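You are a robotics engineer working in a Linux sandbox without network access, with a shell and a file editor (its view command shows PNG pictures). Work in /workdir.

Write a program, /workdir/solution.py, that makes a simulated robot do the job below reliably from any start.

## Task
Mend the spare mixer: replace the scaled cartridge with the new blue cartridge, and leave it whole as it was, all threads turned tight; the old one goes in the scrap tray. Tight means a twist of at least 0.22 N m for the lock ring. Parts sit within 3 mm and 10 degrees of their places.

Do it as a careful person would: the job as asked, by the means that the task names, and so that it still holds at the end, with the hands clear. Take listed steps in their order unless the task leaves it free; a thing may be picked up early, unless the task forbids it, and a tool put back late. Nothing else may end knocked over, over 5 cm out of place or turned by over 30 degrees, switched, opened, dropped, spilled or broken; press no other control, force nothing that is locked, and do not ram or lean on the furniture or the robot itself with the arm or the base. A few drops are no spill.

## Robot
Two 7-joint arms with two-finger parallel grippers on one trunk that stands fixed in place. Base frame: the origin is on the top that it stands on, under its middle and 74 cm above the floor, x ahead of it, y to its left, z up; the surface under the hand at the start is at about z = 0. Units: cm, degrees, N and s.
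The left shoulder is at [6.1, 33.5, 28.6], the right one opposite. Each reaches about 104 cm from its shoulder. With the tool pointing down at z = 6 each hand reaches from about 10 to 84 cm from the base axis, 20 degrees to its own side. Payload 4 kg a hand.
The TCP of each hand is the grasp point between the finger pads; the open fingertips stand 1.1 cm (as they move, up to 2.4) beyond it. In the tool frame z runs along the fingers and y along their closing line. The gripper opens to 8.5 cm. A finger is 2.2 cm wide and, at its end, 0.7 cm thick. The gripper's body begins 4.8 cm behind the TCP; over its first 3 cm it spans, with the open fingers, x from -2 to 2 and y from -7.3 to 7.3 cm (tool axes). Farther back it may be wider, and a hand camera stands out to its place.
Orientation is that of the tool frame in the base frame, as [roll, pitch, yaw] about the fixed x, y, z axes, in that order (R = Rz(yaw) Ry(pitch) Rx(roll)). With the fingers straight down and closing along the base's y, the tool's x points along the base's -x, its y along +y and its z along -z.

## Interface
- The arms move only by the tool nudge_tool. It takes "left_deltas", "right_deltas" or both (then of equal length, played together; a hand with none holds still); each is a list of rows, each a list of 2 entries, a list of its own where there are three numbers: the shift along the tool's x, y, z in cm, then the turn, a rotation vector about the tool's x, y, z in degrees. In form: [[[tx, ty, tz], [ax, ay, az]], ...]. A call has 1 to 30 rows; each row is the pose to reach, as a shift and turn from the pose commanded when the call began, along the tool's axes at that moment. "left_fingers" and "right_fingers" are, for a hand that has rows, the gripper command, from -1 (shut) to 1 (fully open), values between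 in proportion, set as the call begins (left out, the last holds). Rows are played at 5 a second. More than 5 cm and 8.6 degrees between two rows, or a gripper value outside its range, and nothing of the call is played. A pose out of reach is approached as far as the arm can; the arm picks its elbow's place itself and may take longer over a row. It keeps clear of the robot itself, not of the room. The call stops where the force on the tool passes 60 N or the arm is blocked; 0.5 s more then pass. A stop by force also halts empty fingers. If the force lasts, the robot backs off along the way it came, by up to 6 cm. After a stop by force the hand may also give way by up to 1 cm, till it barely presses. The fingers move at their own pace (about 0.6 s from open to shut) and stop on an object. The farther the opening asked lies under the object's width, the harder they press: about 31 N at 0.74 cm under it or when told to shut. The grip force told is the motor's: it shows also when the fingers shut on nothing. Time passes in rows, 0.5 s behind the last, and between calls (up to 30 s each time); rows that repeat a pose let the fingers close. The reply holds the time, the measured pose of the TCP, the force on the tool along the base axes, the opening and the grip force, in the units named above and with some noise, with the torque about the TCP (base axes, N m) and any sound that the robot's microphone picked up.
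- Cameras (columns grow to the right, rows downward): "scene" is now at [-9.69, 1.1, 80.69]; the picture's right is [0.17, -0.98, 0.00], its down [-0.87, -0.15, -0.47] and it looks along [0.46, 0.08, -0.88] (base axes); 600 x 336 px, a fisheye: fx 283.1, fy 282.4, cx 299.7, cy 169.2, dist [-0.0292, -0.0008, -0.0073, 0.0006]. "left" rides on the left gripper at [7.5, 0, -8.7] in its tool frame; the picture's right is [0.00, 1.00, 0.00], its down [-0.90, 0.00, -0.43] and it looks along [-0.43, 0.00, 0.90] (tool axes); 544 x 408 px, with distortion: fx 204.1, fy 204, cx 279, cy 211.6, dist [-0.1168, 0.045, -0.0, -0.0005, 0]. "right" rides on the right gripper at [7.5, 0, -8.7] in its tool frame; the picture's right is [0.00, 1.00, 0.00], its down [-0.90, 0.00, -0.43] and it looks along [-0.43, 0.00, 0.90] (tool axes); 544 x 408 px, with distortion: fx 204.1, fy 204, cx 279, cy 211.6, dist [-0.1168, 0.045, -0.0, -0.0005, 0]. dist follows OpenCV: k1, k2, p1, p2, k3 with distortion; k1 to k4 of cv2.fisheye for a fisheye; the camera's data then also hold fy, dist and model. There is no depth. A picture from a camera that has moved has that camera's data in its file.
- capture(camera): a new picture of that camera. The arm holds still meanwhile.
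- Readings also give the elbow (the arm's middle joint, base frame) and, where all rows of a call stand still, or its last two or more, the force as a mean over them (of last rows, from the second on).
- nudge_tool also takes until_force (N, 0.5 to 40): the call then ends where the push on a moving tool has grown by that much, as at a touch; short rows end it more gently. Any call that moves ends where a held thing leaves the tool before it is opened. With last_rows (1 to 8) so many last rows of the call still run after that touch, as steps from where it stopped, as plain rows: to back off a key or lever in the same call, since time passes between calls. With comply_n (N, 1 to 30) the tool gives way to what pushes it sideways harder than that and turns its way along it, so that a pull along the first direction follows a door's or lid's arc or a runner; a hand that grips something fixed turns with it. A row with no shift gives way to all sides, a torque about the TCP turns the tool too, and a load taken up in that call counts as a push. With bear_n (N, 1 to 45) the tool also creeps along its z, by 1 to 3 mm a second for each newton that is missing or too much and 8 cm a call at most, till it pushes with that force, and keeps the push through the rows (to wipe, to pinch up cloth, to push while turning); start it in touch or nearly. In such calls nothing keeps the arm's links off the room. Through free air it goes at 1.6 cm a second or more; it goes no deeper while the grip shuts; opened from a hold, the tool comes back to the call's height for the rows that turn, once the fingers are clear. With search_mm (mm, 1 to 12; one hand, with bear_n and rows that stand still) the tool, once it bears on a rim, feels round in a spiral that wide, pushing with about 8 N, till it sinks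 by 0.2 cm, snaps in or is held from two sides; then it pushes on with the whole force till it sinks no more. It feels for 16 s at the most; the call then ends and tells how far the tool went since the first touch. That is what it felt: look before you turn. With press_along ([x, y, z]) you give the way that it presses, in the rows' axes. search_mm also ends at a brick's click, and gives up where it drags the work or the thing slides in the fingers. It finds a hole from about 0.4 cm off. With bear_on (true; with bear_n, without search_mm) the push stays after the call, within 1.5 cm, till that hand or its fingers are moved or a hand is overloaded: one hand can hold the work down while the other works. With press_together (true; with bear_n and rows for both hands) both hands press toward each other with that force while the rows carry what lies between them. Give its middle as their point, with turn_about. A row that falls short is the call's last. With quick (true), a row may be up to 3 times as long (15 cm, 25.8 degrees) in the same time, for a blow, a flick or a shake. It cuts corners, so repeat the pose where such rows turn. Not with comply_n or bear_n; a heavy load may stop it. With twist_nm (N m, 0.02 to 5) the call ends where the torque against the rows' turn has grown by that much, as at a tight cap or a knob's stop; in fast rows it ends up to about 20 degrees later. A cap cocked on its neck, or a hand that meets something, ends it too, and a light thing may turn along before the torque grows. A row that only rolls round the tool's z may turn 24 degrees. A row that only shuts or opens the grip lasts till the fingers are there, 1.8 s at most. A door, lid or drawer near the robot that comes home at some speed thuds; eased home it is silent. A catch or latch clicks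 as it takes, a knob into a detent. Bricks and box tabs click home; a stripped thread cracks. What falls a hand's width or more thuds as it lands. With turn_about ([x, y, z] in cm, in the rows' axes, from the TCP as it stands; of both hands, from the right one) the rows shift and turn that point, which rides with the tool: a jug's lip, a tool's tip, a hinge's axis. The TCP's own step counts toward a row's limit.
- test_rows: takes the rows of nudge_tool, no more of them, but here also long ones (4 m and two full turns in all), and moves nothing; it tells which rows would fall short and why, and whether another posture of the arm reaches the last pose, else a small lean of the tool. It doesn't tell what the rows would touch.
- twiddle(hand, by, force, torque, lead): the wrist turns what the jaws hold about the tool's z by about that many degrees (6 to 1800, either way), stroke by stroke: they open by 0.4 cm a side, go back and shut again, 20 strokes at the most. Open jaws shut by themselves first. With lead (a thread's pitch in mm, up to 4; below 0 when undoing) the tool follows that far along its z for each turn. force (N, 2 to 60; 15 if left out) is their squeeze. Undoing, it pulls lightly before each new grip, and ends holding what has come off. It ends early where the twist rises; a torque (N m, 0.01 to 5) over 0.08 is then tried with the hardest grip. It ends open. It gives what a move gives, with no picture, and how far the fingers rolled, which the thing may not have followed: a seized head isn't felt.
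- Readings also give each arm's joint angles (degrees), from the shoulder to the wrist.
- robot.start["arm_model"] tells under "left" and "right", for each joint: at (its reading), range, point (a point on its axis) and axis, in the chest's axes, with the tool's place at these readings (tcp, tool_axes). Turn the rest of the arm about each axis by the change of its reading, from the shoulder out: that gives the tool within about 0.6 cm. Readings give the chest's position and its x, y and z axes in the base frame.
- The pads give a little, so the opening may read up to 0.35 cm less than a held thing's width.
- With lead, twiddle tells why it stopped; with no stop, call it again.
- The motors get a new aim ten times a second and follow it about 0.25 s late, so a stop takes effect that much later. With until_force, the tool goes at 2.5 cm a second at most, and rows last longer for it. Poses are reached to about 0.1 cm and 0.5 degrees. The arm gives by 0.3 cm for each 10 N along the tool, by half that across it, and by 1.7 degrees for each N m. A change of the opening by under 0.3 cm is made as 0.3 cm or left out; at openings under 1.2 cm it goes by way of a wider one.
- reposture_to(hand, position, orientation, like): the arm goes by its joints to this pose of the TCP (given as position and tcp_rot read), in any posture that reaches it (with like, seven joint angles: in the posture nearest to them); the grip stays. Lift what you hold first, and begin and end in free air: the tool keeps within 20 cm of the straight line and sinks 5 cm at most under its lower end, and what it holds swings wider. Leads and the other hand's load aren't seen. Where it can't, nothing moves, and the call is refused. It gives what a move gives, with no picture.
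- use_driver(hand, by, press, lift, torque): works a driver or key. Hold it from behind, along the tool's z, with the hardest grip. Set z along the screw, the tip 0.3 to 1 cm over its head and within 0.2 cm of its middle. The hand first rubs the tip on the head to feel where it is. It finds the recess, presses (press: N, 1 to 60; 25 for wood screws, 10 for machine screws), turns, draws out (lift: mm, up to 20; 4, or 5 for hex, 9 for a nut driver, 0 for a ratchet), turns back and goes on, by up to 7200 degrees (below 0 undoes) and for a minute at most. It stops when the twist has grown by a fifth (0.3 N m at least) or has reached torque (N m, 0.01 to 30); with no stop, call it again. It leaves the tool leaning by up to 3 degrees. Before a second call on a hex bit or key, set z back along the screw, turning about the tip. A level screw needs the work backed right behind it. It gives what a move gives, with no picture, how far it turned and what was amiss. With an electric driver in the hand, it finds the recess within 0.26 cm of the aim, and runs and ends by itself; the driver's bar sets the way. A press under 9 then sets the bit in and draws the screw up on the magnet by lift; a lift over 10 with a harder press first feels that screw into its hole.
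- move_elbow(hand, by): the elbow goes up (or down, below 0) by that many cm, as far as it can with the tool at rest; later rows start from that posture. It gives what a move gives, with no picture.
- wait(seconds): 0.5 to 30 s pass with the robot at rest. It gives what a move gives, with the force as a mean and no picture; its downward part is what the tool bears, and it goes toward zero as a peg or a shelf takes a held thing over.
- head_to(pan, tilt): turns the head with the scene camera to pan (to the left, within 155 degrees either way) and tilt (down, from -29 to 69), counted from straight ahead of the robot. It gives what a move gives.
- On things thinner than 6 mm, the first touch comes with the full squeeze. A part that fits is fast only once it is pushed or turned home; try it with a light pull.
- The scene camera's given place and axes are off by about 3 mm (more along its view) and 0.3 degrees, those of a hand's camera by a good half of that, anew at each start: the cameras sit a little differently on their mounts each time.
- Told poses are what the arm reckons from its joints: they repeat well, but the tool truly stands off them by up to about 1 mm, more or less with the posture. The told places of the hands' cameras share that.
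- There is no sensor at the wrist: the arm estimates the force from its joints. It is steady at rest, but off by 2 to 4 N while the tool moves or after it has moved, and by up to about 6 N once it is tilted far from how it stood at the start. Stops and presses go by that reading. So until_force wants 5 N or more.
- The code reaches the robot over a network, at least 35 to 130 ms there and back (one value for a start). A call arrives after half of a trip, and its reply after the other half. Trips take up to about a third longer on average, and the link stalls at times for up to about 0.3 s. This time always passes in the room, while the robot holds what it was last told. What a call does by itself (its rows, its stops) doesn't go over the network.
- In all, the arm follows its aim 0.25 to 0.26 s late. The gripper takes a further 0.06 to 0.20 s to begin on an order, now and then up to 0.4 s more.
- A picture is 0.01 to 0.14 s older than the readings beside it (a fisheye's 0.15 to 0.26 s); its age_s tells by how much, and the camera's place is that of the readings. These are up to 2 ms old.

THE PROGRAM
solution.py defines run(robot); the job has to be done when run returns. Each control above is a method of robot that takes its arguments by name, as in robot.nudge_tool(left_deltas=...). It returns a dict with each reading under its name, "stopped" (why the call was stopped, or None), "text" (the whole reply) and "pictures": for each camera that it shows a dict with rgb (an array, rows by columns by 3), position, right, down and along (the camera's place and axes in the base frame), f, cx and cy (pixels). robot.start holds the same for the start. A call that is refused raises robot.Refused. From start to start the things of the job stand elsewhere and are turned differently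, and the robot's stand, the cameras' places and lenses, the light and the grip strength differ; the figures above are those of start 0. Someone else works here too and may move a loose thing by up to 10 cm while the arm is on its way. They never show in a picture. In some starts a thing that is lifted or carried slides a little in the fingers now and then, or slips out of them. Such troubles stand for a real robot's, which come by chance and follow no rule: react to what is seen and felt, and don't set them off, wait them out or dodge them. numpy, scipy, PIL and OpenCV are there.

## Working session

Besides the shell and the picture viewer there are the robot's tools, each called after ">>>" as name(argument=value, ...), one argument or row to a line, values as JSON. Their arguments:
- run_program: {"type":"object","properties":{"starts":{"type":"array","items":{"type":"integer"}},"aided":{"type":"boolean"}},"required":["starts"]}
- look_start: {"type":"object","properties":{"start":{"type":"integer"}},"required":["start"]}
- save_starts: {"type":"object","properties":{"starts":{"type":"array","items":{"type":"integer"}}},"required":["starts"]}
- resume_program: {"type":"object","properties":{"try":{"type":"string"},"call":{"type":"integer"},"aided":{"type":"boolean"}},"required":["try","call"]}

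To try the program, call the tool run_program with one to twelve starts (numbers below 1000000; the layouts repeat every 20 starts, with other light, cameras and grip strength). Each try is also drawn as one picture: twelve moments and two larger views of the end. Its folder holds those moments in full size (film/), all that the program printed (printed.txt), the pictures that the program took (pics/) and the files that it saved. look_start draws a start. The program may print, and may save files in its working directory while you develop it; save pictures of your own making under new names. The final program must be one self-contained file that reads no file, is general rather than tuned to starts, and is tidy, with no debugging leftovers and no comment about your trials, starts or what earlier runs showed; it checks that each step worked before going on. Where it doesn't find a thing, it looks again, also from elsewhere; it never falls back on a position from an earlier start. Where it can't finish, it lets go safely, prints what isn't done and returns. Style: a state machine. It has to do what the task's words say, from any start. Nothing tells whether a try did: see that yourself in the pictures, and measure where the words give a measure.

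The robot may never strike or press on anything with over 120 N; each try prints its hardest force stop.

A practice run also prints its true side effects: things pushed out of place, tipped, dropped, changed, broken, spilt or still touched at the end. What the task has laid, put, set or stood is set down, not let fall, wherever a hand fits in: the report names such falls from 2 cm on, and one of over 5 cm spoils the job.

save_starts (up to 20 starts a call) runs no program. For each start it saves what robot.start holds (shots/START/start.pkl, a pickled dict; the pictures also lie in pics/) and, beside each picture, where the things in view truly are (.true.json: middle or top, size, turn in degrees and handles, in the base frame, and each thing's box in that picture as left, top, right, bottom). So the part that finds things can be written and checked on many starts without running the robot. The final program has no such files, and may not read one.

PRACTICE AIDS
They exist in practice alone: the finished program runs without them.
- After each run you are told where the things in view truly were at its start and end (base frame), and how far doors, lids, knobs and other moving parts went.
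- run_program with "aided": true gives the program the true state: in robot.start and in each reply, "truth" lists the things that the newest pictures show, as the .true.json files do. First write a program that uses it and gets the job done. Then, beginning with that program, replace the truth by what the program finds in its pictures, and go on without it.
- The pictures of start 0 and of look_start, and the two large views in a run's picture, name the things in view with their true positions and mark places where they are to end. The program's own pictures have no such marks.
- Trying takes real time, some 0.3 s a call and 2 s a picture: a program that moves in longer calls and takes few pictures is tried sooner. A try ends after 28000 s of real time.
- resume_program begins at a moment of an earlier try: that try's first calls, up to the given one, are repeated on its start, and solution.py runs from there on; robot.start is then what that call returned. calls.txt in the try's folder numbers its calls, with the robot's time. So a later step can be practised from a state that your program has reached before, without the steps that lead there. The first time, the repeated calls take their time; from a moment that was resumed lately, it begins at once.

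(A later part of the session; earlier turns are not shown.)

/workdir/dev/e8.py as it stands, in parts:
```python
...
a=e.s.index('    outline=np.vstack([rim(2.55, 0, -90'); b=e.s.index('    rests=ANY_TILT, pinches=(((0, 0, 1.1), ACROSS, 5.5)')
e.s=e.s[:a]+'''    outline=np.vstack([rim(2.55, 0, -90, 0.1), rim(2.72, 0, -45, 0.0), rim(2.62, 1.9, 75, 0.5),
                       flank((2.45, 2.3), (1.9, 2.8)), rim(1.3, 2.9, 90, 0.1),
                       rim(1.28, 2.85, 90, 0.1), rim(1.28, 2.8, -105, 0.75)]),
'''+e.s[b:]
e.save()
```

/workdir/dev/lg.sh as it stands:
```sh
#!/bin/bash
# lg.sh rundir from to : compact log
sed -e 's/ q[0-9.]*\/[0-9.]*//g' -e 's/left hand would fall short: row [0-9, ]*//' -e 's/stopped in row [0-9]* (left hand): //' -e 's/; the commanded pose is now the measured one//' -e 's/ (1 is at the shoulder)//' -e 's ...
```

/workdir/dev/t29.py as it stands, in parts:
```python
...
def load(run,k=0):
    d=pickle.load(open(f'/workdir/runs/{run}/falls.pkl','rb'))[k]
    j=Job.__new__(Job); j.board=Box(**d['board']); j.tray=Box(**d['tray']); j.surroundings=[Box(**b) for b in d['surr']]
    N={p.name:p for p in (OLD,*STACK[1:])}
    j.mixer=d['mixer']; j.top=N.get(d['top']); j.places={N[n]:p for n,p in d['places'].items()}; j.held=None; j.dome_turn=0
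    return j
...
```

>>> run_program(
  starts=[3328,3329,3330,3331,3332,3333,3334,3335,3336,3337,3338,3339],
)

```text
start 3328: the program ran to its end; ended at 503 s after 302 calls; force stops 0; side effects: none; picture: runs/072_start3328/film.png
truly, at the start (base frame, cm): blue cartridge middle [27.1, 34.0, 4.4], turned 2.0 degrees; dome cover middle [30.1, 8.5, 15.3], turned -90.0 degrees; mixer handle middle [30.1, 11.9, 18.5], turned -90.0 degrees; mixer scrap top [34.6, -9.5, 1.4], turned -90.0 degrees; mixer leaflet middle [54.9, -13.5, 13.3], turned -90.0 degrees; scrap tray middle [34.6, -9.5, 2.3], turned -90.0 degrees; spare mixer middle [30.1, 13.4, 8.1], turned -90.0 degrees; tidy parts board middle [54.1, -4.0, 78.7], turned -90.0 degrees; mixer parts board middle [28.6, 11.0, 0.5], turned -90.0 degrees
truly, at the end (base frame, cm): dome cover middle [30.0, 8.5, 15.3], turned -90.0 degrees; mixer handle middle [29.9, 11.8, 18.5], turned -89.0 degrees; scaled cartridge middle [34.6, -9.7, 4.8], turned -90.0 degrees; mixer scrap top [34.6, -9.5, 1.4], turned -90.0 degrees; spare mixer middle [30.0, 13.3, 8.1], turned -90.0 degrees; mixer parts board middle [28.5, 11.0, 0.5], turned -90.0 degrees; mixer leaflet middle [54.9, -13.5, 13.3], turned -90.0 degrees; scrap tray middle [34.6, -9.5, 2.3], turned -90.0 degrees
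The mixer is mended.

start 3329: the program ran to its end; ended at 513 s after 296 calls; force stops 0; side effects: none; picture: runs/072_start3329/film.png
truly, at the start (base frame, cm): blue cartridge middle [26.0, 17.8, 4.4], turned 86.0 degrees; dome cover middle [30.1, -6.5, 15.3], turned -90.0 degrees; mixer handle middle [30.1, -3.1, 18.5], turned -90.0 degrees; mixer scrap top [34.6, -24.5, 1.4], turned -90.0 degrees; mixer leaflet middle [55.0, -25.1, 13.3], turned -87.0 degrees; scrap tray middle [34.6, -24.5, 2.3], turned -90.0 degrees; spare mixer middle [30.1, -1.6, 8.1], turned -90.0 degrees; mixer parts board middle [28.6, -4.0, 0.5], turned -90.0 degrees
truly, at the end (base frame, cm): dome cover middle [30.1, -6.6, 15.3], turned -90.0 degrees; mixer handle middle [30.1, -3.2, 18.5], turned -91.0 degrees; scaled cartridge middle [34.8, -24.7, 4.8], turned -90.0 degrees; mixer scrap top [34.6, -24.5, 1.4], turned -90.0 degrees; spare mixer middle [30.1, -1.7, 8.1], turned -90.0 degrees; mixer parts board middle [28.6, -4.0, 0.5], turned -90.0 degrees; scrap tray middle [34.6, -24.5, 2.3], turned -90.0 degrees; mixer leaflet middle [55.0, -25.1, 13.3], turned -87.0 degrees
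The mixer is mended.

start 3330: the program ran to its end; ended at 521 s after 304 calls; force stops 0; side effects: none; picture: runs/072_start3330/film.png
truly, at the start (base frame, cm): blue cartridge middle [30.0, 28.0, 4.4], turned -21.0 degrees; dome cover middle [30.1, 3.5, 15.3], turned -90.0 degrees; mixer handle middle [30.1, 6.9, 18.5], turned -90.0 degrees; mixer scrap top [34.6, -14.5, 1.4], turned -90.0 degrees; mixer leaflet middle [56.1, -14.1, 13.3], turned -96.0 degrees; scrap tray middle [34.6, -14.5, 2.3], turned -90.0 degrees; spare mixer middle [30.1, 8.4, 8.1], turned -90.0 degrees; mixer parts board middle [28.6, 6.0, 0.5], turned -90.0 degrees
truly, at the end (base frame, cm): dome cover middle [30.0, 3.5, 15.3], turned -90.0 degrees; mixer handle middle [30.0, 6.9, 18.5], turned -89.0 degrees; scaled cartridge middle [34.6, -14.7, 4.8], turned -90.0 degrees; mixer scrap top [34.6, -14.5, 1.4], turned -90.0 degrees; spare mixer middle [29.9, 8.3, 8.1], turned -89.0 degrees; mixer parts board middle [28.6, 6.0, 0.5], turned -90.0 degrees; scrap tray middle [34.6, -14.5, 2.3], turned -90.0 degrees; mixer leaflet middle [56.1, -14.1, 13.3], turned -96.0 degrees
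The mixer is mended.

start 3331: the program ran to its end; ended at 532 s after 301 calls; force stops 0; side effects: none; picture: runs/072_start3331/film.png
truly, at the start (base frame, cm): blue cartridge middle [33.0, 21.6, 4.4], turned 98.0 degrees; dome cover middle [35.1, -1.5, 15.3], turned -90.0 degrees; mixer handle middle [35.1, 1.9, 18.5], turned -90.0 degrees; mixer scrap top [39.6, -19.5, 1.4], turned -90.0 degrees; spare mixer middle [35.1, 3.4, 8.1], turned -90.0 degrees; scrap tray middle [39.6, -19.5, 2.3], turned -90.0 degrees; mixer parts board middle [33.6, 1.0, 0.5], turned -90.0 degrees; tidy tray middle [56.6, -14.0, 78.2], turned -90.0 degrees; mixer leaflet middle [61.1, -23.2, 13.3], turned -95.0 degrees; tidy parts board middle [59.1, -14.0, 78.7], turned -90.0 degrees
truly, at the end (base frame, cm): dome cover middle [35.1, -1.6, 15.3], turned -90.0 degrees; mixer handle middle [35.2, 1.8, 18.5], turned -90.0 degrees; scaled cartridge middle [39.6, -19.8, 4.8], turned -90.0 degrees; mixer scrap top [39.6, -19.5, 1.4], turned -90.0 degrees; spare mixer middle [35.1, 3.3, 8.1], turned -90.0 degrees; mixer parts board middle [33.6, 1.0, 0.5], turned -90.0 degrees; scrap tray middle [39.6, -19.5, 2.3], turned -90.0 degrees; mixer leaflet middle [61.1, -23.2, 13.3], turned -95.0 degrees
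The mixer is mended.

start 3332: the program ran to its end; ended at 493 s after 291 calls; force stops 0; side effects: none; picture: runs/072_start3332/film.png
truly, at the start (base frame, cm): blue cartridge middle [33.8, 22.9, 4.4], turned -60.0 degrees; dome cover middle [35.1, -6.5, 15.3], turned -90.0 degrees; mixer handle middle [35.1, -3.1, 18.5], turned -90.0 degrees; mixer scrap top [39.6, -24.5, 1.4], turned -90.0 degrees; spare mixer middle [35.1, -1.6, 8.1], turned -90.0 degrees; scrap tray middle [39.6, -24.5, 2.3], turned -90.0 degrees; mixer parts board middle [33.6, -4.0, 0.5], turned -90.0 degrees; tidy tray middle [56.6, -19.0, 78.2], turned -90.0 degrees; mixer leaflet middle [58.5, -31.6, 13.3], turned -91.0 degrees; tidy parts board middle [59.1, -19.0, 78.7], turned -90.0 degrees
truly, at the end (base frame, cm): dome cover middle [35.1, -6.5, 15.3], turned -90.0 degrees; mixer handle middle [35.1, -3.1, 18.5], turned -89.0 degrees; scaled cartridge middle [39.7, -24.7, 4.8], turned -90.0 degrees; mixer scrap top [39.6, -24.5, 1.4], turned -90.0 degrees; spare mixer middle [35.1, -1.6, 8.1], turned -90.0 degrees; mixer parts board middle [33.6, -4.0, 0.5], turned -90.0 degrees; mixer leaflet middle [58.5, -31.6, 13.3], turned -91.0 degrees; scrap tray middle [39.6, -24.5, 2.3], turned -90.0 degrees
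The mixer is mended.

start 3333: the program ran to its end; ended at 521 s after 308 calls; force stops 0; side effects: none; picture: runs/072_start3333/film.png
truly, at the start (base frame, cm): blue cartridge middle [30.0, 28.3, 4.4], turned 145.0 degrees; dome cover middle [35.1, -1.5, 15.3], turned -90.0 degrees; mixer handle middle [35.1, 1.9, 18.5], turned -90.0 degrees; mixer scrap top [39.6, -19.5, 1.4], turned -90.0 degrees; spare mixer middle [35.1, 3.4, 8.1], turned -90.0 degrees; scrap tray middle [39.6, -19.5, 2.3], turned -90.0 degrees; tidy tray middle [56.6, -14.0, 78.2], turned -90.0 degrees; tidy parts board middle [59.1, -14.0, 78.7], turned -90.0 degrees; mixer parts board middle [33.6, 1.0, 0.5], turned -90.0 degrees
truly, at the end (base frame, cm): dome cover middle [35.0, -1.5, 15.3], turned -91.0 degrees; mixer handle middle [35.0, 1.9, 18.5], turned -90.0 degrees; scaled cartridge middle [39.6, -19.7, 4.8], turned -90.0 degrees; mixer scrap top [39.6, -19.5, 1.4], turned -90.0 degrees; spare mixer middle [35.0, 3.3, 8.1], turned -90.0 degrees; mixer parts board middle [33.6, 1.0, 0.5], turned -90.0 degrees; mixer leaflet middle [59.5, -34.1, 13.3], turned -88.0 degrees; scrap tray middle [39.6, -19.5, 2.3], turned -90.0 degrees
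The mixer is mended.

start 3334: the program ran to its end; ended at 511 s after 300 calls; force stops 0; side effects: none; picture: runs/072_start3334/film.png
truly, at the start (base frame, cm): blue cartridge middle [31.4, 18.3, 4.4], turned 126.0 degrees; dome cover middle [30.1, -6.5, 15.3], turned -90.0 degrees; mixer handle middle [30.1, -3.1, 18.5], turned -90.0 degrees; mixer scrap top [34.6, -24.5, 1.4], turned -90.0 degrees; spare mixer middle [30.1, -1.6, 8.1], turned -90.0 degrees; tidy parts board middle [54.1, -19.0, 78.7], turned -90.0 degrees; scrap tray middle [34.6, -24.5, 2.3], turned -90.0 degrees; mixer parts board middle [28.6, -4.0, 0.5], turned -90.0 degrees
truly, at the end (base frame, cm): dome cover middle [30.1, -6.5, 15.3], turned -89.0 degrees; mixer handle middle [30.1, -3.1, 18.5], turned -92.0 degrees; scaled cartridge middle [34.6, -24.6, 4.8], turned -89.0 degrees; mixer scrap top [34.6, -24.5, 1.4], turned -90.0 degrees; spare mixer middle [30.1, -1.6, 8.1], turned -90.0 degrees; mixer parts board middle [28.6, -4.0, 0.5], turned -90.0 degrees; mixer leaflet middle [55.5, -35.7, 13.3], turned -96.0 degrees; scrap tray middle [34.6, -24.5, 2.3], turned -90.0 degrees
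The mixer is mended.

start 3335: the program ran to its end; ended at 492 s after 287 calls; force stops 0; side effects: none; picture: runs/072_start3335/film.png
truly, at the start (base frame, cm): blue cartridge middle [35.5, 35.0, 4.4], turned 178.0 degrees; dome cover middle [35.1, 8.5, 15.3], turned -90.0 degrees; mixer handle middle [35.1, 11.9, 18.5], turned -90.0 degrees; mixer scrap top [39.6, -9.5, 1.4], turned -90.0 degrees; spare mixer middle [35.1, 13.4, 8.1], turned -90.0 degrees; scrap tray middle [39.6, -9.5, 2.3], turned -90.0 degrees; mixer parts board middle [33.6, 11.0, 0.5], turned -90.0 degrees; tidy tray middle [56.6, -4.0, 78.2], turned -90.0 degrees; tidy parts board middle [59.1, -4.0, 78.7], turned -90.0 degrees; sponge cradle middle [53.1, -24.0, 79.1], turned -95.0 degrees; mixer leaflet middle [62.2, -22.9, 13.3], turned -93.0 degrees
truly, at the end (base frame, cm): dome cover middle [35.1, 8.5, 15.3], turned -92.0 degrees; mixer handle middle [35.1, 11.8, 18.5], turned -90.0 degrees; scaled cartridge middle [39.6, -9.7, 4.8], turned -91.0 degrees; mixer scrap top [39.6, -9.5, 1.4], turned -90.0 degrees; spare mixer middle [35.1, 13.3, 8.1], turned -90.0 degrees; mixer parts board middle [33.6, 11.0, 0.5], turned -90.0 degrees; mixer leaflet middle [62.2, -22.9, 13.3], turned -93.0 degrees; scrap tray middle [39.6, -9.5, 2.3], turned -90.0 degrees
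The mixer is mended.

start 3336: the program ran to its end; ended at 525 s after 304 calls; force stops 0; side effects: none; picture: runs/072_start3336/film.png
truly, at the start (base frame, cm): blue cartridge middle [35.3, 21.2, 4.4], turned -25.0 degrees; dome cover middle [35.1, -6.5, 15.3], turned -90.0 degrees; mixer handle middle [35.1, -3.1, 18.5], turned -90.0 degrees; mixer scrap top [39.6, -24.5, 1.4], turned -90.0 degrees; spare mixer middle [35.1, -1.6, 8.1], turned -90.0 degrees; mixer parts board middle [33.6, -4.0, 0.5], turned -90.0 degrees; scrap tray middle [39.6, -24.5, 2.3], turned -90.0 degrees; tidy tray middle [56.6, -19.0, 78.2], turned -90.0 degrees; tidy parts board middle [59.1, -19.0, 78.7], turned -90.0 degrees
truly, at the end (base frame, cm): dome cover middle [35.0, -6.5, 15.3], turned -89.0 degrees; mixer handle middle [35.0, -3.2, 18.5], turned -90.0 degrees; scaled cartridge middle [39.7, -24.6, 4.8], turned -90.0 degrees; mixer scrap top [39.6, -24.5, 1.4], turned -90.0 degrees; spare mixer middle [35.0, -1.7, 8.1], turned -90.0 degrees; mixer parts board middle [33.6, -4.0, 0.5], turned -90.0 degrees; scrap tray middle [39.6, -24.5, 2.3], turned -90.0 degrees; mixer leaflet middle [61.9, -24.2, 13.3], turned -90.0 degrees
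The mixer is mended.

start 3337: the program ran to its end; ended at 499 s after 296 calls; force stops 0; side effects: none; picture: runs/072_start3337/film.png
truly, at the start (base frame, cm): blue cartridge middle [28.3, 22.9, 4.4], turned -158.0 degrees; dome cover middle [30.1, -6.5, 15.3], turned -90.0 degrees; mixer handle middle [30.1, -3.1, 18.5], turned -90.0 degrees; mixer scrap top [34.6, -24.5, 1.4], turned -90.0 degrees; spare mixer middle [30.1, -1.6, 8.1], turned -90.0 degrees; mixer parts board middle [28.6, -4.0, 0.5], turned -90.0 degrees; scrap tray middle [34.6, -24.5, 2.3], turned -90.0 degrees; mixer leaflet middle [55.1, -24.5, 13.3], turned -89.0 degrees; tidy parts board middle [54.1, -19.0, 78.7], turned -90.0 degrees
truly, at the end (base frame, cm): dome cover middle [30.1, -6.5, 15.3], turned -91.0 degrees; mixer handle middle [30.0, -3.1, 18.5], turned -90.0 degrees; scaled cartridge middle [34.8, -24.6, 4.8], turned -90.0 degrees; mixer scrap top [34.6, -24.5, 1.4], turned -90.0 degrees; spare mixer middle [30.1, -1.7, 8.1], turned -90.0 degrees; mixer parts board middle [28.6, -4.0, 0.5], turned -90.0 degrees; scrap tray middle [34.6, -24.5, 2.3], turned -90.0 degrees; mixer leaflet middle [55.1, -24.5, 13.3], turned -89.0 degrees
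The mixer is mended.

start 3338: the program ran to its end; ended at 578 s after 361 calls; force stops 0; side effects: none; picture: runs/072_start3338/film.png
truly, at the start (base frame, cm): blue cartridge middle [25.2, 15.7, 4.4], turned -150.0 degrees; dome cover middle [30.1, -6.5, 15.3], turned -90.0 degrees; mixer handle middle [30.1, -3.1, 18.5], turned -90.0 degrees; mixer scrap top [34.6, -24.5, 1.4], turned -90.0 degrees; spare mixer middle [30.1, -1.6, 8.1], turned -90.0 degrees; mixer parts board middle [28.6, -4.0, 0.5], turned -90.0 degrees; tidy tray middle [51.6, -19.0, 78.2], turned -90.0 degrees; tidy parts board middle [54.1, -19.0, 78.7], turned -90.0 degrees; scrap tray middle [34.6, -24.5, 2.3], turned -90.0 degrees; sponge cradle middle [48.1, -39.0, 79.1], turned -95.0 degrees
truly, at the end (base frame, cm): dome cover middle [30.2, -6.6, 15.3], turned -90.0 degrees; mixer handle middle [30.6, -3.2, 18.5], turned -97.0 degrees; scaled cartridge middle [34.6, -24.8, 4.8], turned -86.0 degrees; mixer scrap top [34.5, -24.6, 1.4], turned -90.0 degrees; spare mixer middle [30.9, -1.7, 8.1], turned -98.0 degrees; mixer parts board middle [28.5, -4.1, 0.5], turned -90.0 degrees; mixer leaflet middle [55.3, -38.6, 13.3], turned -85.0 degrees; scrap tray middle [34.5, -24.6, 2.3], turned -90.0 degrees
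put_on: the lock ring has slipped
The mixer is mended.

start 3339: the program ran to its end; ended at 512 s after 294 calls; force stops 0; side effects: none; picture: runs/072_start3339/film.png
truly, at the start (base frame, cm): blue cartridge middle [37.0, 25.5, 4.4], turned -17.0 degrees; dome cover middle [35.1, -1.5, 15.3], turned -90.0 degrees; mixer handle middle [35.1, 1.9, 18.5], turned -90.0 degrees; mixer scrap top [39.6, -19.5, 1.4], turned -90.0 degrees; spare mixer middle [35.1, 3.4, 8.1], turned -90.0 degrees; tidy tray middle [56.6, -14.0, 78.2], turned -90.0 degrees; tidy parts board middle [59.1, -14.0, 78.7], turned -90.0 degrees; mixer parts board middle [33.6, 1.0, 0.5], turned -90.0 degrees; sponge cradle middle [53.1, -34.0, 79.1], turned -95.0 degrees; scrap tray middle [39.6, -19.5, 2.3], turned -90.0 degrees
truly, at the end (base frame, cm): dome cover middle [35.1, -1.5, 15.3], turned -89.0 degrees; mixer handle middle [35.0, 1.9, 18.5], turned -88.0 degrees; scaled cartridge middle [39.6, -19.6, 4.8], turned -91.0 degrees; mixer scrap top [39.6, -19.5, 1.4], turned -90.0 degrees; spare mixer middle [35.1, 3.3, 8.1], turned -90.0 degrees; mixer parts board middle [33.6, 1.0, 0.5], turned -90.0 degrees; mixer leaflet middle [61.1, -27.1, 13.3], turned -90.0 degrees; scrap tray middle [39.6, -19.5, 2.3], turned -90.0 degrees
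The mixer is mended.
```

```bash
cd /workdir; cat dev/sol.py dev/wrap.py > solution.py; python3 - <<'E'
import cv2,numpy as np,json,glob
ims=[]
for f in sorted(glob.glob('runs/072_start3338/pics/*_left.png')):
    j=json.load(open(f[:-3]+'json')); p=j['position']
    if abs(p[2]-32.5)<0.6 and abs(p[1]+6.5)<1:
        im=cv2.imread(f)[:260]; cv2.putText(im,f[-12:-9],(5,20),0,0.7,(0,255,255),2); ims.append(cv2.resize(im,(408,195)))
while len(ims)%4: ims.append(0*ims[0])
cv2.imwrite('/tmp/a.png',np.vstack([np.hstack(ims[i:i+4]) for i in range(0,len(ims),4)]))
E
```

```text
(no output)
```

View /tmp/a.png

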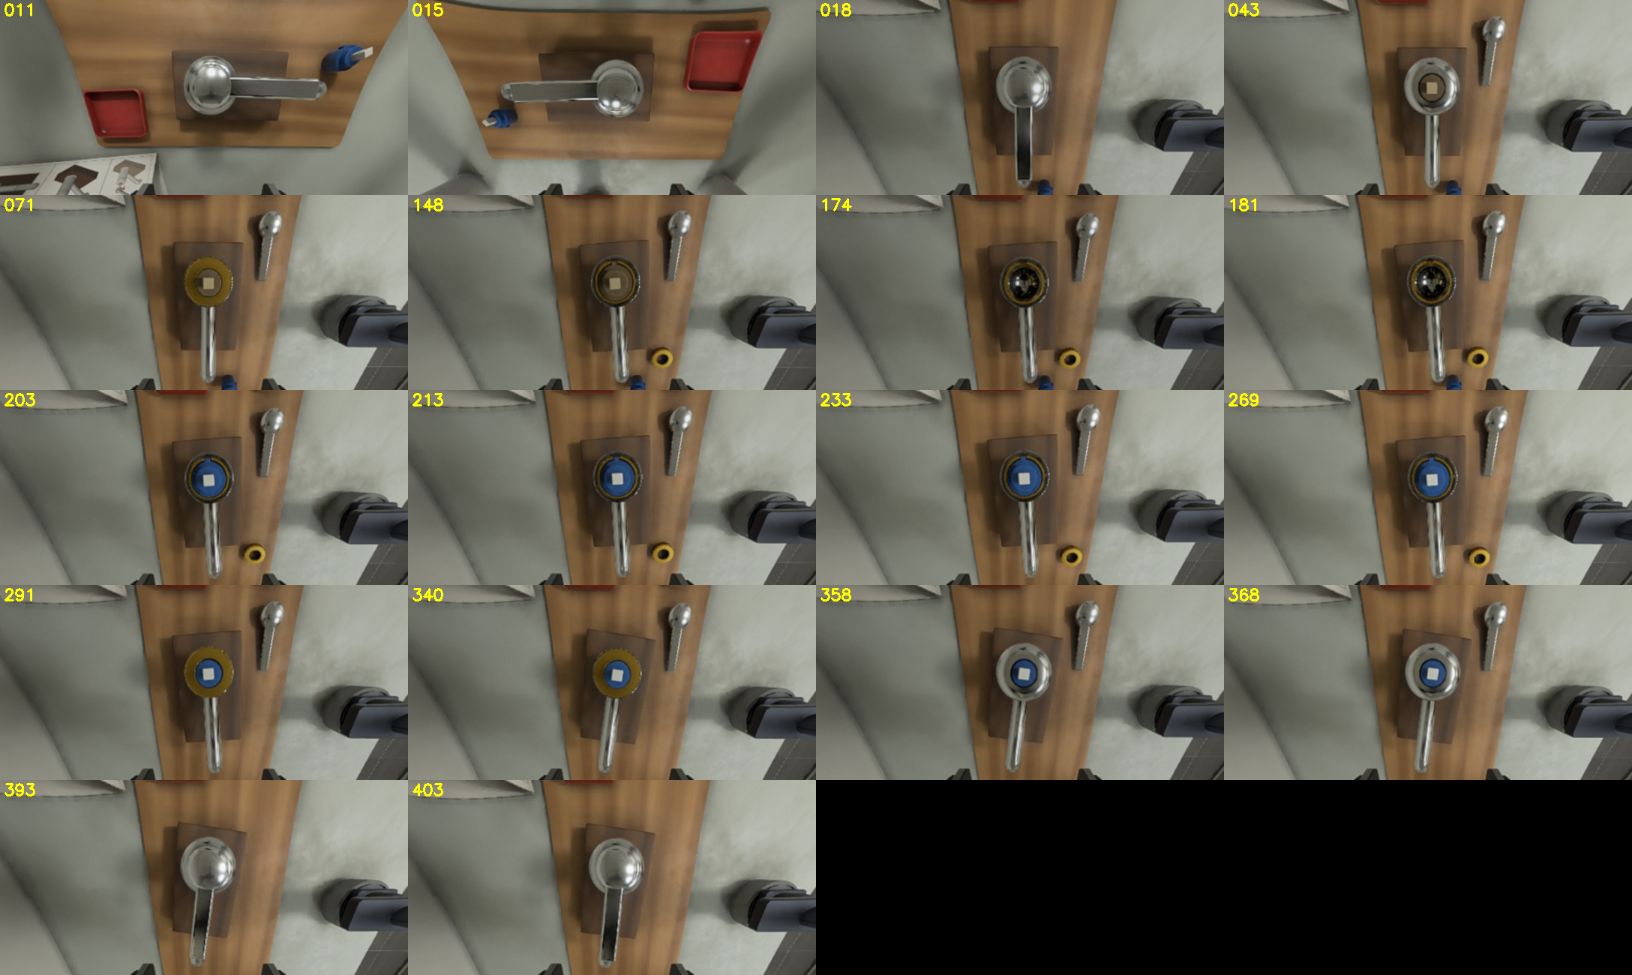

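>>> run_program(
  starts=[3338],
  aided=true,
)

```text
start 3338: the program ran to its end; ended at 789 s after 500 calls; force stops 0; side effects: none; picture: runs/073_start3338/film.png
truly, at the start (base frame, cm): blue cartridge middle [25.2, 15.7, 4.4], turned -150.0 degrees; dome cover middle [30.1, -6.5, 15.3], turned -90.0 degrees; mixer handle middle [30.1, -3.1, 18.5], turned -90.0 degrees; mixer scrap top [34.6, -24.5, 1.4], turned -90.0 degrees; spare mixer middle [30.1, -1.6, 8.1], turned -90.0 degrees; mixer parts board middle [28.6, -4.0, 0.5], turned -90.0 degrees; tidy tray middle [51.6, -19.0, 78.2], turned -90.0 degrees; tidy parts board middle [54.1, -19.0, 78.7], turned -90.0 degrees; scrap tray middle [34.6, -24.5, 2.3], turned -90.0 degrees; sponge cradle middle [48.1, -39.0, 79.1], turned -95.0 degrees
truly, at the end (base frame, cm): dome cover middle [30.3, -6.4, 15.3], turned -90.0 degrees; mixer handle middle [31.2, -3.1, 18.5], turned -106.0 degrees; scaled cartridge middle [35.1, -24.6, 4.8], turned -89.0 degrees; mixer scrap top [34.8, -24.5, 1.4], turned -90.0 degrees; spare mixer middle [31.5, -1.7, 8.1], turned -104.0 degrees; mixer parts board middle [28.8, -4.0, 0.5], turned -90.0 degrees; mixer leaflet middle [55.3, -38.6, 13.3], turned -85.0 degrees; scrap tray middle [34.8, -24.5, 2.3], turned -90.0 degrees
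put_away: the handle has slipped
put_on: the blue cartridge has slipped
put_on: the blue cartridge does not keep its place
The mixer is mended.
```

```bash
cd /workdir; cp dev/sol.py solution.py; dev/lg.sh 073_start3338 1 400 200 | grep -n "" | sed -n '/UNSCREW/,+8p;/TIGHTEN/,+40p'; echo; dev/lg.sh 073_start3338 1 400 200 | grep -B8 -A3 "keep its place"
```

```text
53:UNSCREW call 132 t 229.7 lock ring
54: touch 18.17 lowest 17.3
55: feel lock ring 0.0
56: roll 20 yaw 35.0 z 16.4 T 0.05 F [-0.4, -0.7, 1.9] False -70.0
57: roll 220 yaw 255.4 z 16.49 T 0.1 F [-1.1, -3.8, 1.2] False 151.0
58: roll -240 yaw 14.8 z 16.46 T 0.02 F [-2.1, -0.4, 0.9] False 151.0
59: roll 240 yaw 255.2 z 16.54 T -0.11 F [-0.7, -1.8, 0.2] False 31.0
60: roll -240 yaw 14.7 z 16.54 T 0.07 F [-1.0, -0.7, 0.3] False 31.0
61: roll 240 yaw 255.1 z 16.68 T -0.06 F [-4.4, -2.1, 0.0] False -89.0
153:TIGHTEN call 391 t 593.1 lock ring
154: touch 16.78 lowest 15.8
155: roll -240 yaw 14.9 z 16.69 T 0.07 F [-1.5, 0.2, 1.6] False 161.0
156: roll 240 yaw 255.4 z 16.66 T 0.01 F [-2.6, -0.9, 1.2] False 161.0
157: roll -240 yaw 14.5 z 16.65 T 0.12 F [-3.7, -2.1, 0.2] False -79.0
158: roll 240 yaw 255.1 z 16.64 T -0.05 F [-1.6, 0.8, 0.8] False -79.0
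159: roll -240 yaw 14.7 z 16.5 T -0.02 F [-2.1, -1.9, 1.3] False 41.0
160: roll 240 yaw 255.1 z 16.46 T -0.03 F [-1.4, -0.2, 1.0] False 41.0
161: roll -240 yaw 14.5 z 16.47 T -0.13 F [-0.5, -3.9, 0.8] False 160.0
162: roll 241 yaw 255.6 z 16.39 T -0.01 F [-2.0, 0.2, 0.9] False 160.0
163: !! STOP 419 668.5 [30.27, -6.52, 16.42] the torque grew by the amount asked
164: roll -240 yaw 119.6 z 16.42 T 0.02 F [-1.5, -1.1, 0.4] True 20.0
165: !! STOP 420 669.4 [30.27, -6.52, 16.42] the torque grew by the amount asked
166: !! MOVED 669.4 blue cartridge [30.3, -6.6, 15.2] -90.0 -> [30.3, -6.6, 15.2] -96.0 0
167: !! MOVED 669.4 spare mixer [30.3, -1.7, 8.1] -90.0 -> [30.7, -1.7, 8.1] -96.0 0
168: roll -105 yaw 118.3 z 16.42 T -0.18 F [0.7, 2.0, 1.5] True 18.0
169: !! STOP 421 670.2 [30.25, -6.5, 16.4] the torque grew by the amount asked
170: !! MOVED 670.2 blue cartridge [30.3, -6.6, 15.2] -96.0 -> [30.3, -6.5, 15.2] -92.0 0
171: !! MOVED 670.2 spare mixer [30.7, -1.7, 8.1] -96.0 -> [30.4, -1.6, 8.1] -92.0 0
172: roll -103 yaw 116.6 z 16.4 T -0.1 F [-1.3, 2.1, 2.1] True 15.0
173: !! MOVED 671.9 blue cartridge [30.3, -6.5, 15.2] -92.0 -> [30.3, -6.4, 15.2] -105.0 0
174: !! MOVED 671.9 spare mixer [30.4, -1.6, 8.1] -92.0 -> [31.5, -1.6, 8.1] -104.0 0
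175: roll -20 yaw 98.6 z 16.38 T 0.62 F [1.0, 0.2, 0.7] False 2.0
176: release [30.26 -6.55 20.91 97.4 0.2 0.1 ]
177: touch 18.15 lowest 17.3
178: feel lock ring 0.0
179:INSPECT call 429 t 684.0 lock ring
180: straighten [104.0, 29.5, 73.6, 86.4, -28.6, 84.8, 60.6] -> [52.0, 18.3, -9.2, 84.1, 2.8, 77.8, -1.3] 5.1 []
181: look_into_mixer [30.25 -6.32 0. 74.81 0. 0. ] lock ring err [-0.07 0.01] -1.2 tilt 0
182:PUT_ON call 435 t 693.1 lock ring
183: measure dome cover [ 20.07 -16.08 1. 90.16 0. 0. ] err [-0.03 0.02] 0.2 tilt 0
184: still_there True
185: still_there True
186: grab dome cover [ 20.05 -16.08 3.51 104.7 0. 0.1 ] [-0.01 0. -2.47] 5.49
187: touch 16.43 lowest 15.52 true-believed [ 0.06 0.05 -0.01 15.3 0.09] off axis [-0.02 0.03]
188: release [ 30.16 -6.31 20.95 104.7 0.1 -0.1 ]
189:INSPECT call 453 t 719.0 lock ring
190: look_into_mixer [30.27 -6.3 0. 74.81 0. 0. ] dome cover err [-0.05 0.02] -1.2 tilt 0
191:PRESS_HOME call 456 t 720.8 dome cover
192: touch 19.22 lowest 18.25
193: heard 731.1 snap

 still_there True
 still_there False
 measure blue cartridge [27.46 11.06 1. 29.35 0. 0. ] err [ 0.03 -0.02] -0.7 tilt 0
 still_there True
 still_there False
 measure blue cartridge [27.46 11.05 1. 29.59 0. 0. ] err [ 0.03 -0.02] -0.4 tilt 0
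 still_there True
 still_there False
 ## put_on: the blue cartridge does not keep its place
RECOVER call 300 t 467.7 None
INSPECT call 304 t 473.8 None
 look_into_mixer [30.3 -6.53 0. 89.52 0. 0. ] None err [0.1 0.04] -0.5 tilt 0
```

```bash
cd /workdir; for r in 070_start118 070_start119 070_start104 070_start102 070_start108 066_start113 066_start115; do echo $r; dev/lg.sh $r 1 900 200 | sed -n '/UNSCREW/,+4p' | grep roll | head -2; dev/lg.sh $r 1 900 200 | sed -n '/TIGHTEN/,/release/p' | grep "roll\|mixer" | tail -6; done
```

```text
070_start118
 roll 20 yaw 34.7 z 16.4 T -0.18 F [2.5, -0.7, 0.8] False -70.0
 roll 220 yaw 255.6 z 16.5 T -0.03 F [1.8, -1.5, 1.3] False 152.0
 roll -240 yaw 14.9 z 16.43 T -0.21 F [3.2, -3.0, 0.6] False 167.0
 roll 240 yaw 255.2 z 16.36 T -0.18 F [0.3, 0.0, 2.1] False 167.0
 roll -240 yaw 124.5 z 16.38 T -0.19 F [-0.3, 3.6, 1.0] True 42.0
 roll -110 yaw 111.5 z 16.35 T -0.32 F [0.9, 2.0, 0.7] True 33.0
 roll -96 yaw 108.8 z 16.35 T -0.7 F [2.6, 0.3, -0.7] True 30.0
 roll -20 yaw 90.3 z 16.32 T 0.18 F [0.6, -0.1, 1.5] False 24.0
070_start119
 roll 20 yaw 34.8 z 16.42 T -0.08 F [-0.1, 2.4, 2.8] False -70.0
 roll 220 yaw 255.1 z 16.55 T -0.08 F [1.4, 2.2, 1.7] False 151.0
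 roll -240 yaw 14.4 z 16.38 T -0.11 F [-0.6, 0.5, 0.8] False 162.0
 roll 240 yaw 255.3 z 16.38 T -0.2 F [0.7, 2.8, -0.2] False 162.0
 roll -240 yaw 125.5 z 16.32 T -0.1 F [0.3, 3.4, -0.7] True 29.0
 roll -110 yaw 122.2 z 16.3 T -0.38 F [-1.4, 1.7, 2.7] True 26.0
 roll -107 yaw 119.7 z 16.28 T -0.36 F [-0.3, 2.4, 0.7] True 26.0
 roll -20 yaw 100.9 z 16.26 T 0.46 F [-0.1, -0.4, 0.8] False 25.0
070_start104
 roll 20 yaw 35.2 z 16.4 T 0.12 F [1.1, -2.2, 0.6] False -70.0
 roll 220 yaw 255.2 z 16.53 T 0.03 F [3.2, -3.0, 0.3] False 151.0
 roll -240 yaw 14.7 z 16.43 T 0.11 F [5.4, -2.4, -1.2] False 163.0
 roll 240 yaw 255.6 z 16.38 T 0.11 F [-0.7, -1.2, -1.9] False 162.0
 roll -240 yaw 123.9 z 16.32 T -0.12 F [-0.2, -1.5, -0.8] True 34.0
 roll -109 yaw 105.1 z 16.29 T 0.0 F [1.5, -3.3, -0.2] True 27.0
 roll -90 yaw 103.8 z 16.27 T -0.02 F [-1.1, 1.0, -1.6] True 25.0
 roll -20 yaw 84.3 z 16.25 T 0.4 F [-1.0, -1.6, -2.4] False 25.0
070_start102
 roll 20 yaw 35.0 z 16.33 T -0.15 F [2.1, -1.8, 0.5] False -70.0
 roll 220 yaw 255.5 z 16.42 T -0.04 F [2.5, 0.5, 3.3] False 151.0
 roll -240 yaw 15.0 z 16.47 T 0.0 F [2.1, -1.0, 4.1] False 48.0
 roll 240 yaw 255.4 z 16.41 T -0.02 F [2.4, 1.1, 2.6] False 48.0
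 roll -240 yaw 118.8 z 16.37 T -0.18 F [1.4, 0.7, 0.7] True -92.0
 roll -104 yaw 117.9 z 16.37 T -0.22 F [3.0, -0.6, 4.0] True -96.0
 roll -103 yaw 115.8 z 16.35 T -0.75 F [3.5, 1.1, 1.8] True -99.0
 roll -20 yaw 98.1 z 16.33 T 0.42 F [0.1, -0.6, 0.9] False -99.0
070_start108
 roll 20 yaw 34.8 z 16.4 T 0.14 F [1.4, -3.4, 2.0] False -70.0
 roll 220 yaw 255.3 z 16.49 T -0.17 F [-0.5, 1.8, -0.4] False 151.0
 roll -240 yaw 14.8 z 16.44 T 0.18 F [2.4, -3.3, -1.2] False 162.0
 roll 240 yaw 255.5 z 16.41 T 0.04 F [1.1, -1.8, 0.1] False 163.0
 roll -240 yaw 122.8 z 16.31 T -0.12 F [-0.1, -1.0, 0.1] True 35.0
 roll -108 yaw 106.0 z 16.29 T -0.61 F [0.5, -2.9, 0.9] True 26.0
 roll -91 yaw 104.2 z 16.3 T -0.04 F [-0.6, -1.8, 2.1] True 26.0
 roll -20 yaw 84.7 z 16.29 T 0.24 F [0.4, -0.2, 0.7] False 24.0
066_start113
 roll 20 yaw 35.0 z 16.42 T 0.02 F [0.1, -0.3, 2.3] False -69.0
 roll 220 yaw 254.9 z 16.51 T 0.15 F [0.5, 0.5, 0.7] False 152.0
 roll -240 yaw 14.8 z 16.37 T 0.27 F [2.7, -0.1, 2.2] False 166.0
 roll 240 yaw 255.5 z 16.4 T 0.13 F [2.5, 1.4, 1.2] False 166.0
 roll -240 yaw 122.6 z 16.34 T 0.03 F [-0.1, -3.6, 2.1] True 42.0
 roll -108 yaw 109.9 z 16.34 T -0.3 F [0.0, 1.2, 2.2] True 30.0
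 roll -95 yaw 107.7 z 16.35 T -0.09 F [-1.5, -0.3, 1.7] True 29.0
 roll -20 yaw 88.5 z 16.32 T 0.17 F [0.0, 0.5, 1.4] False 28.0
066_start115
 roll 20 yaw 34.9 z 16.36 T 0.15 F [-0.3, -2.1, 0.5] False -70.0
 roll 220 yaw 255.4 z 16.49 T 0.0 F [2.5, 0.6, 1.0] False 152.0
 roll -207 yaw 14.8 z 16.46 T 0.07 F [-4.0, -2.6, 2.8] False -162.0
 roll 240 yaw 255.2 z 16.44 T 0.01 F [-2.4, 0.2, 0.6] False -162.0
 roll -240 yaw 119.6 z 16.37 T -0.17 F [-1.5, 0.8, 1.2] True 63.0
 roll -105 yaw 115.2 z 16.36 T -0.62 F [2.0, -0.6, 0.5] True 58.0
 roll -100 yaw 113.5 z 16.37 T -0.48 F [-2.2, 1.4, -1.5] True 57.0
 roll -20 yaw 94.5 z 16.34 T 0.39 F [-0.9, 0.2, 0.6] False 56.0
```

```bash
cd /workdir; ls; cmp solution.py dev/sol.py && echo same; cmp dev/sol.py dev/sol_v10.py && echo same10; wc -l dev/sol.py
```

```text
__pycache__
dev
pics
runs
shots
solution.py
start0
same
same10
1596 dev/sol.py
```

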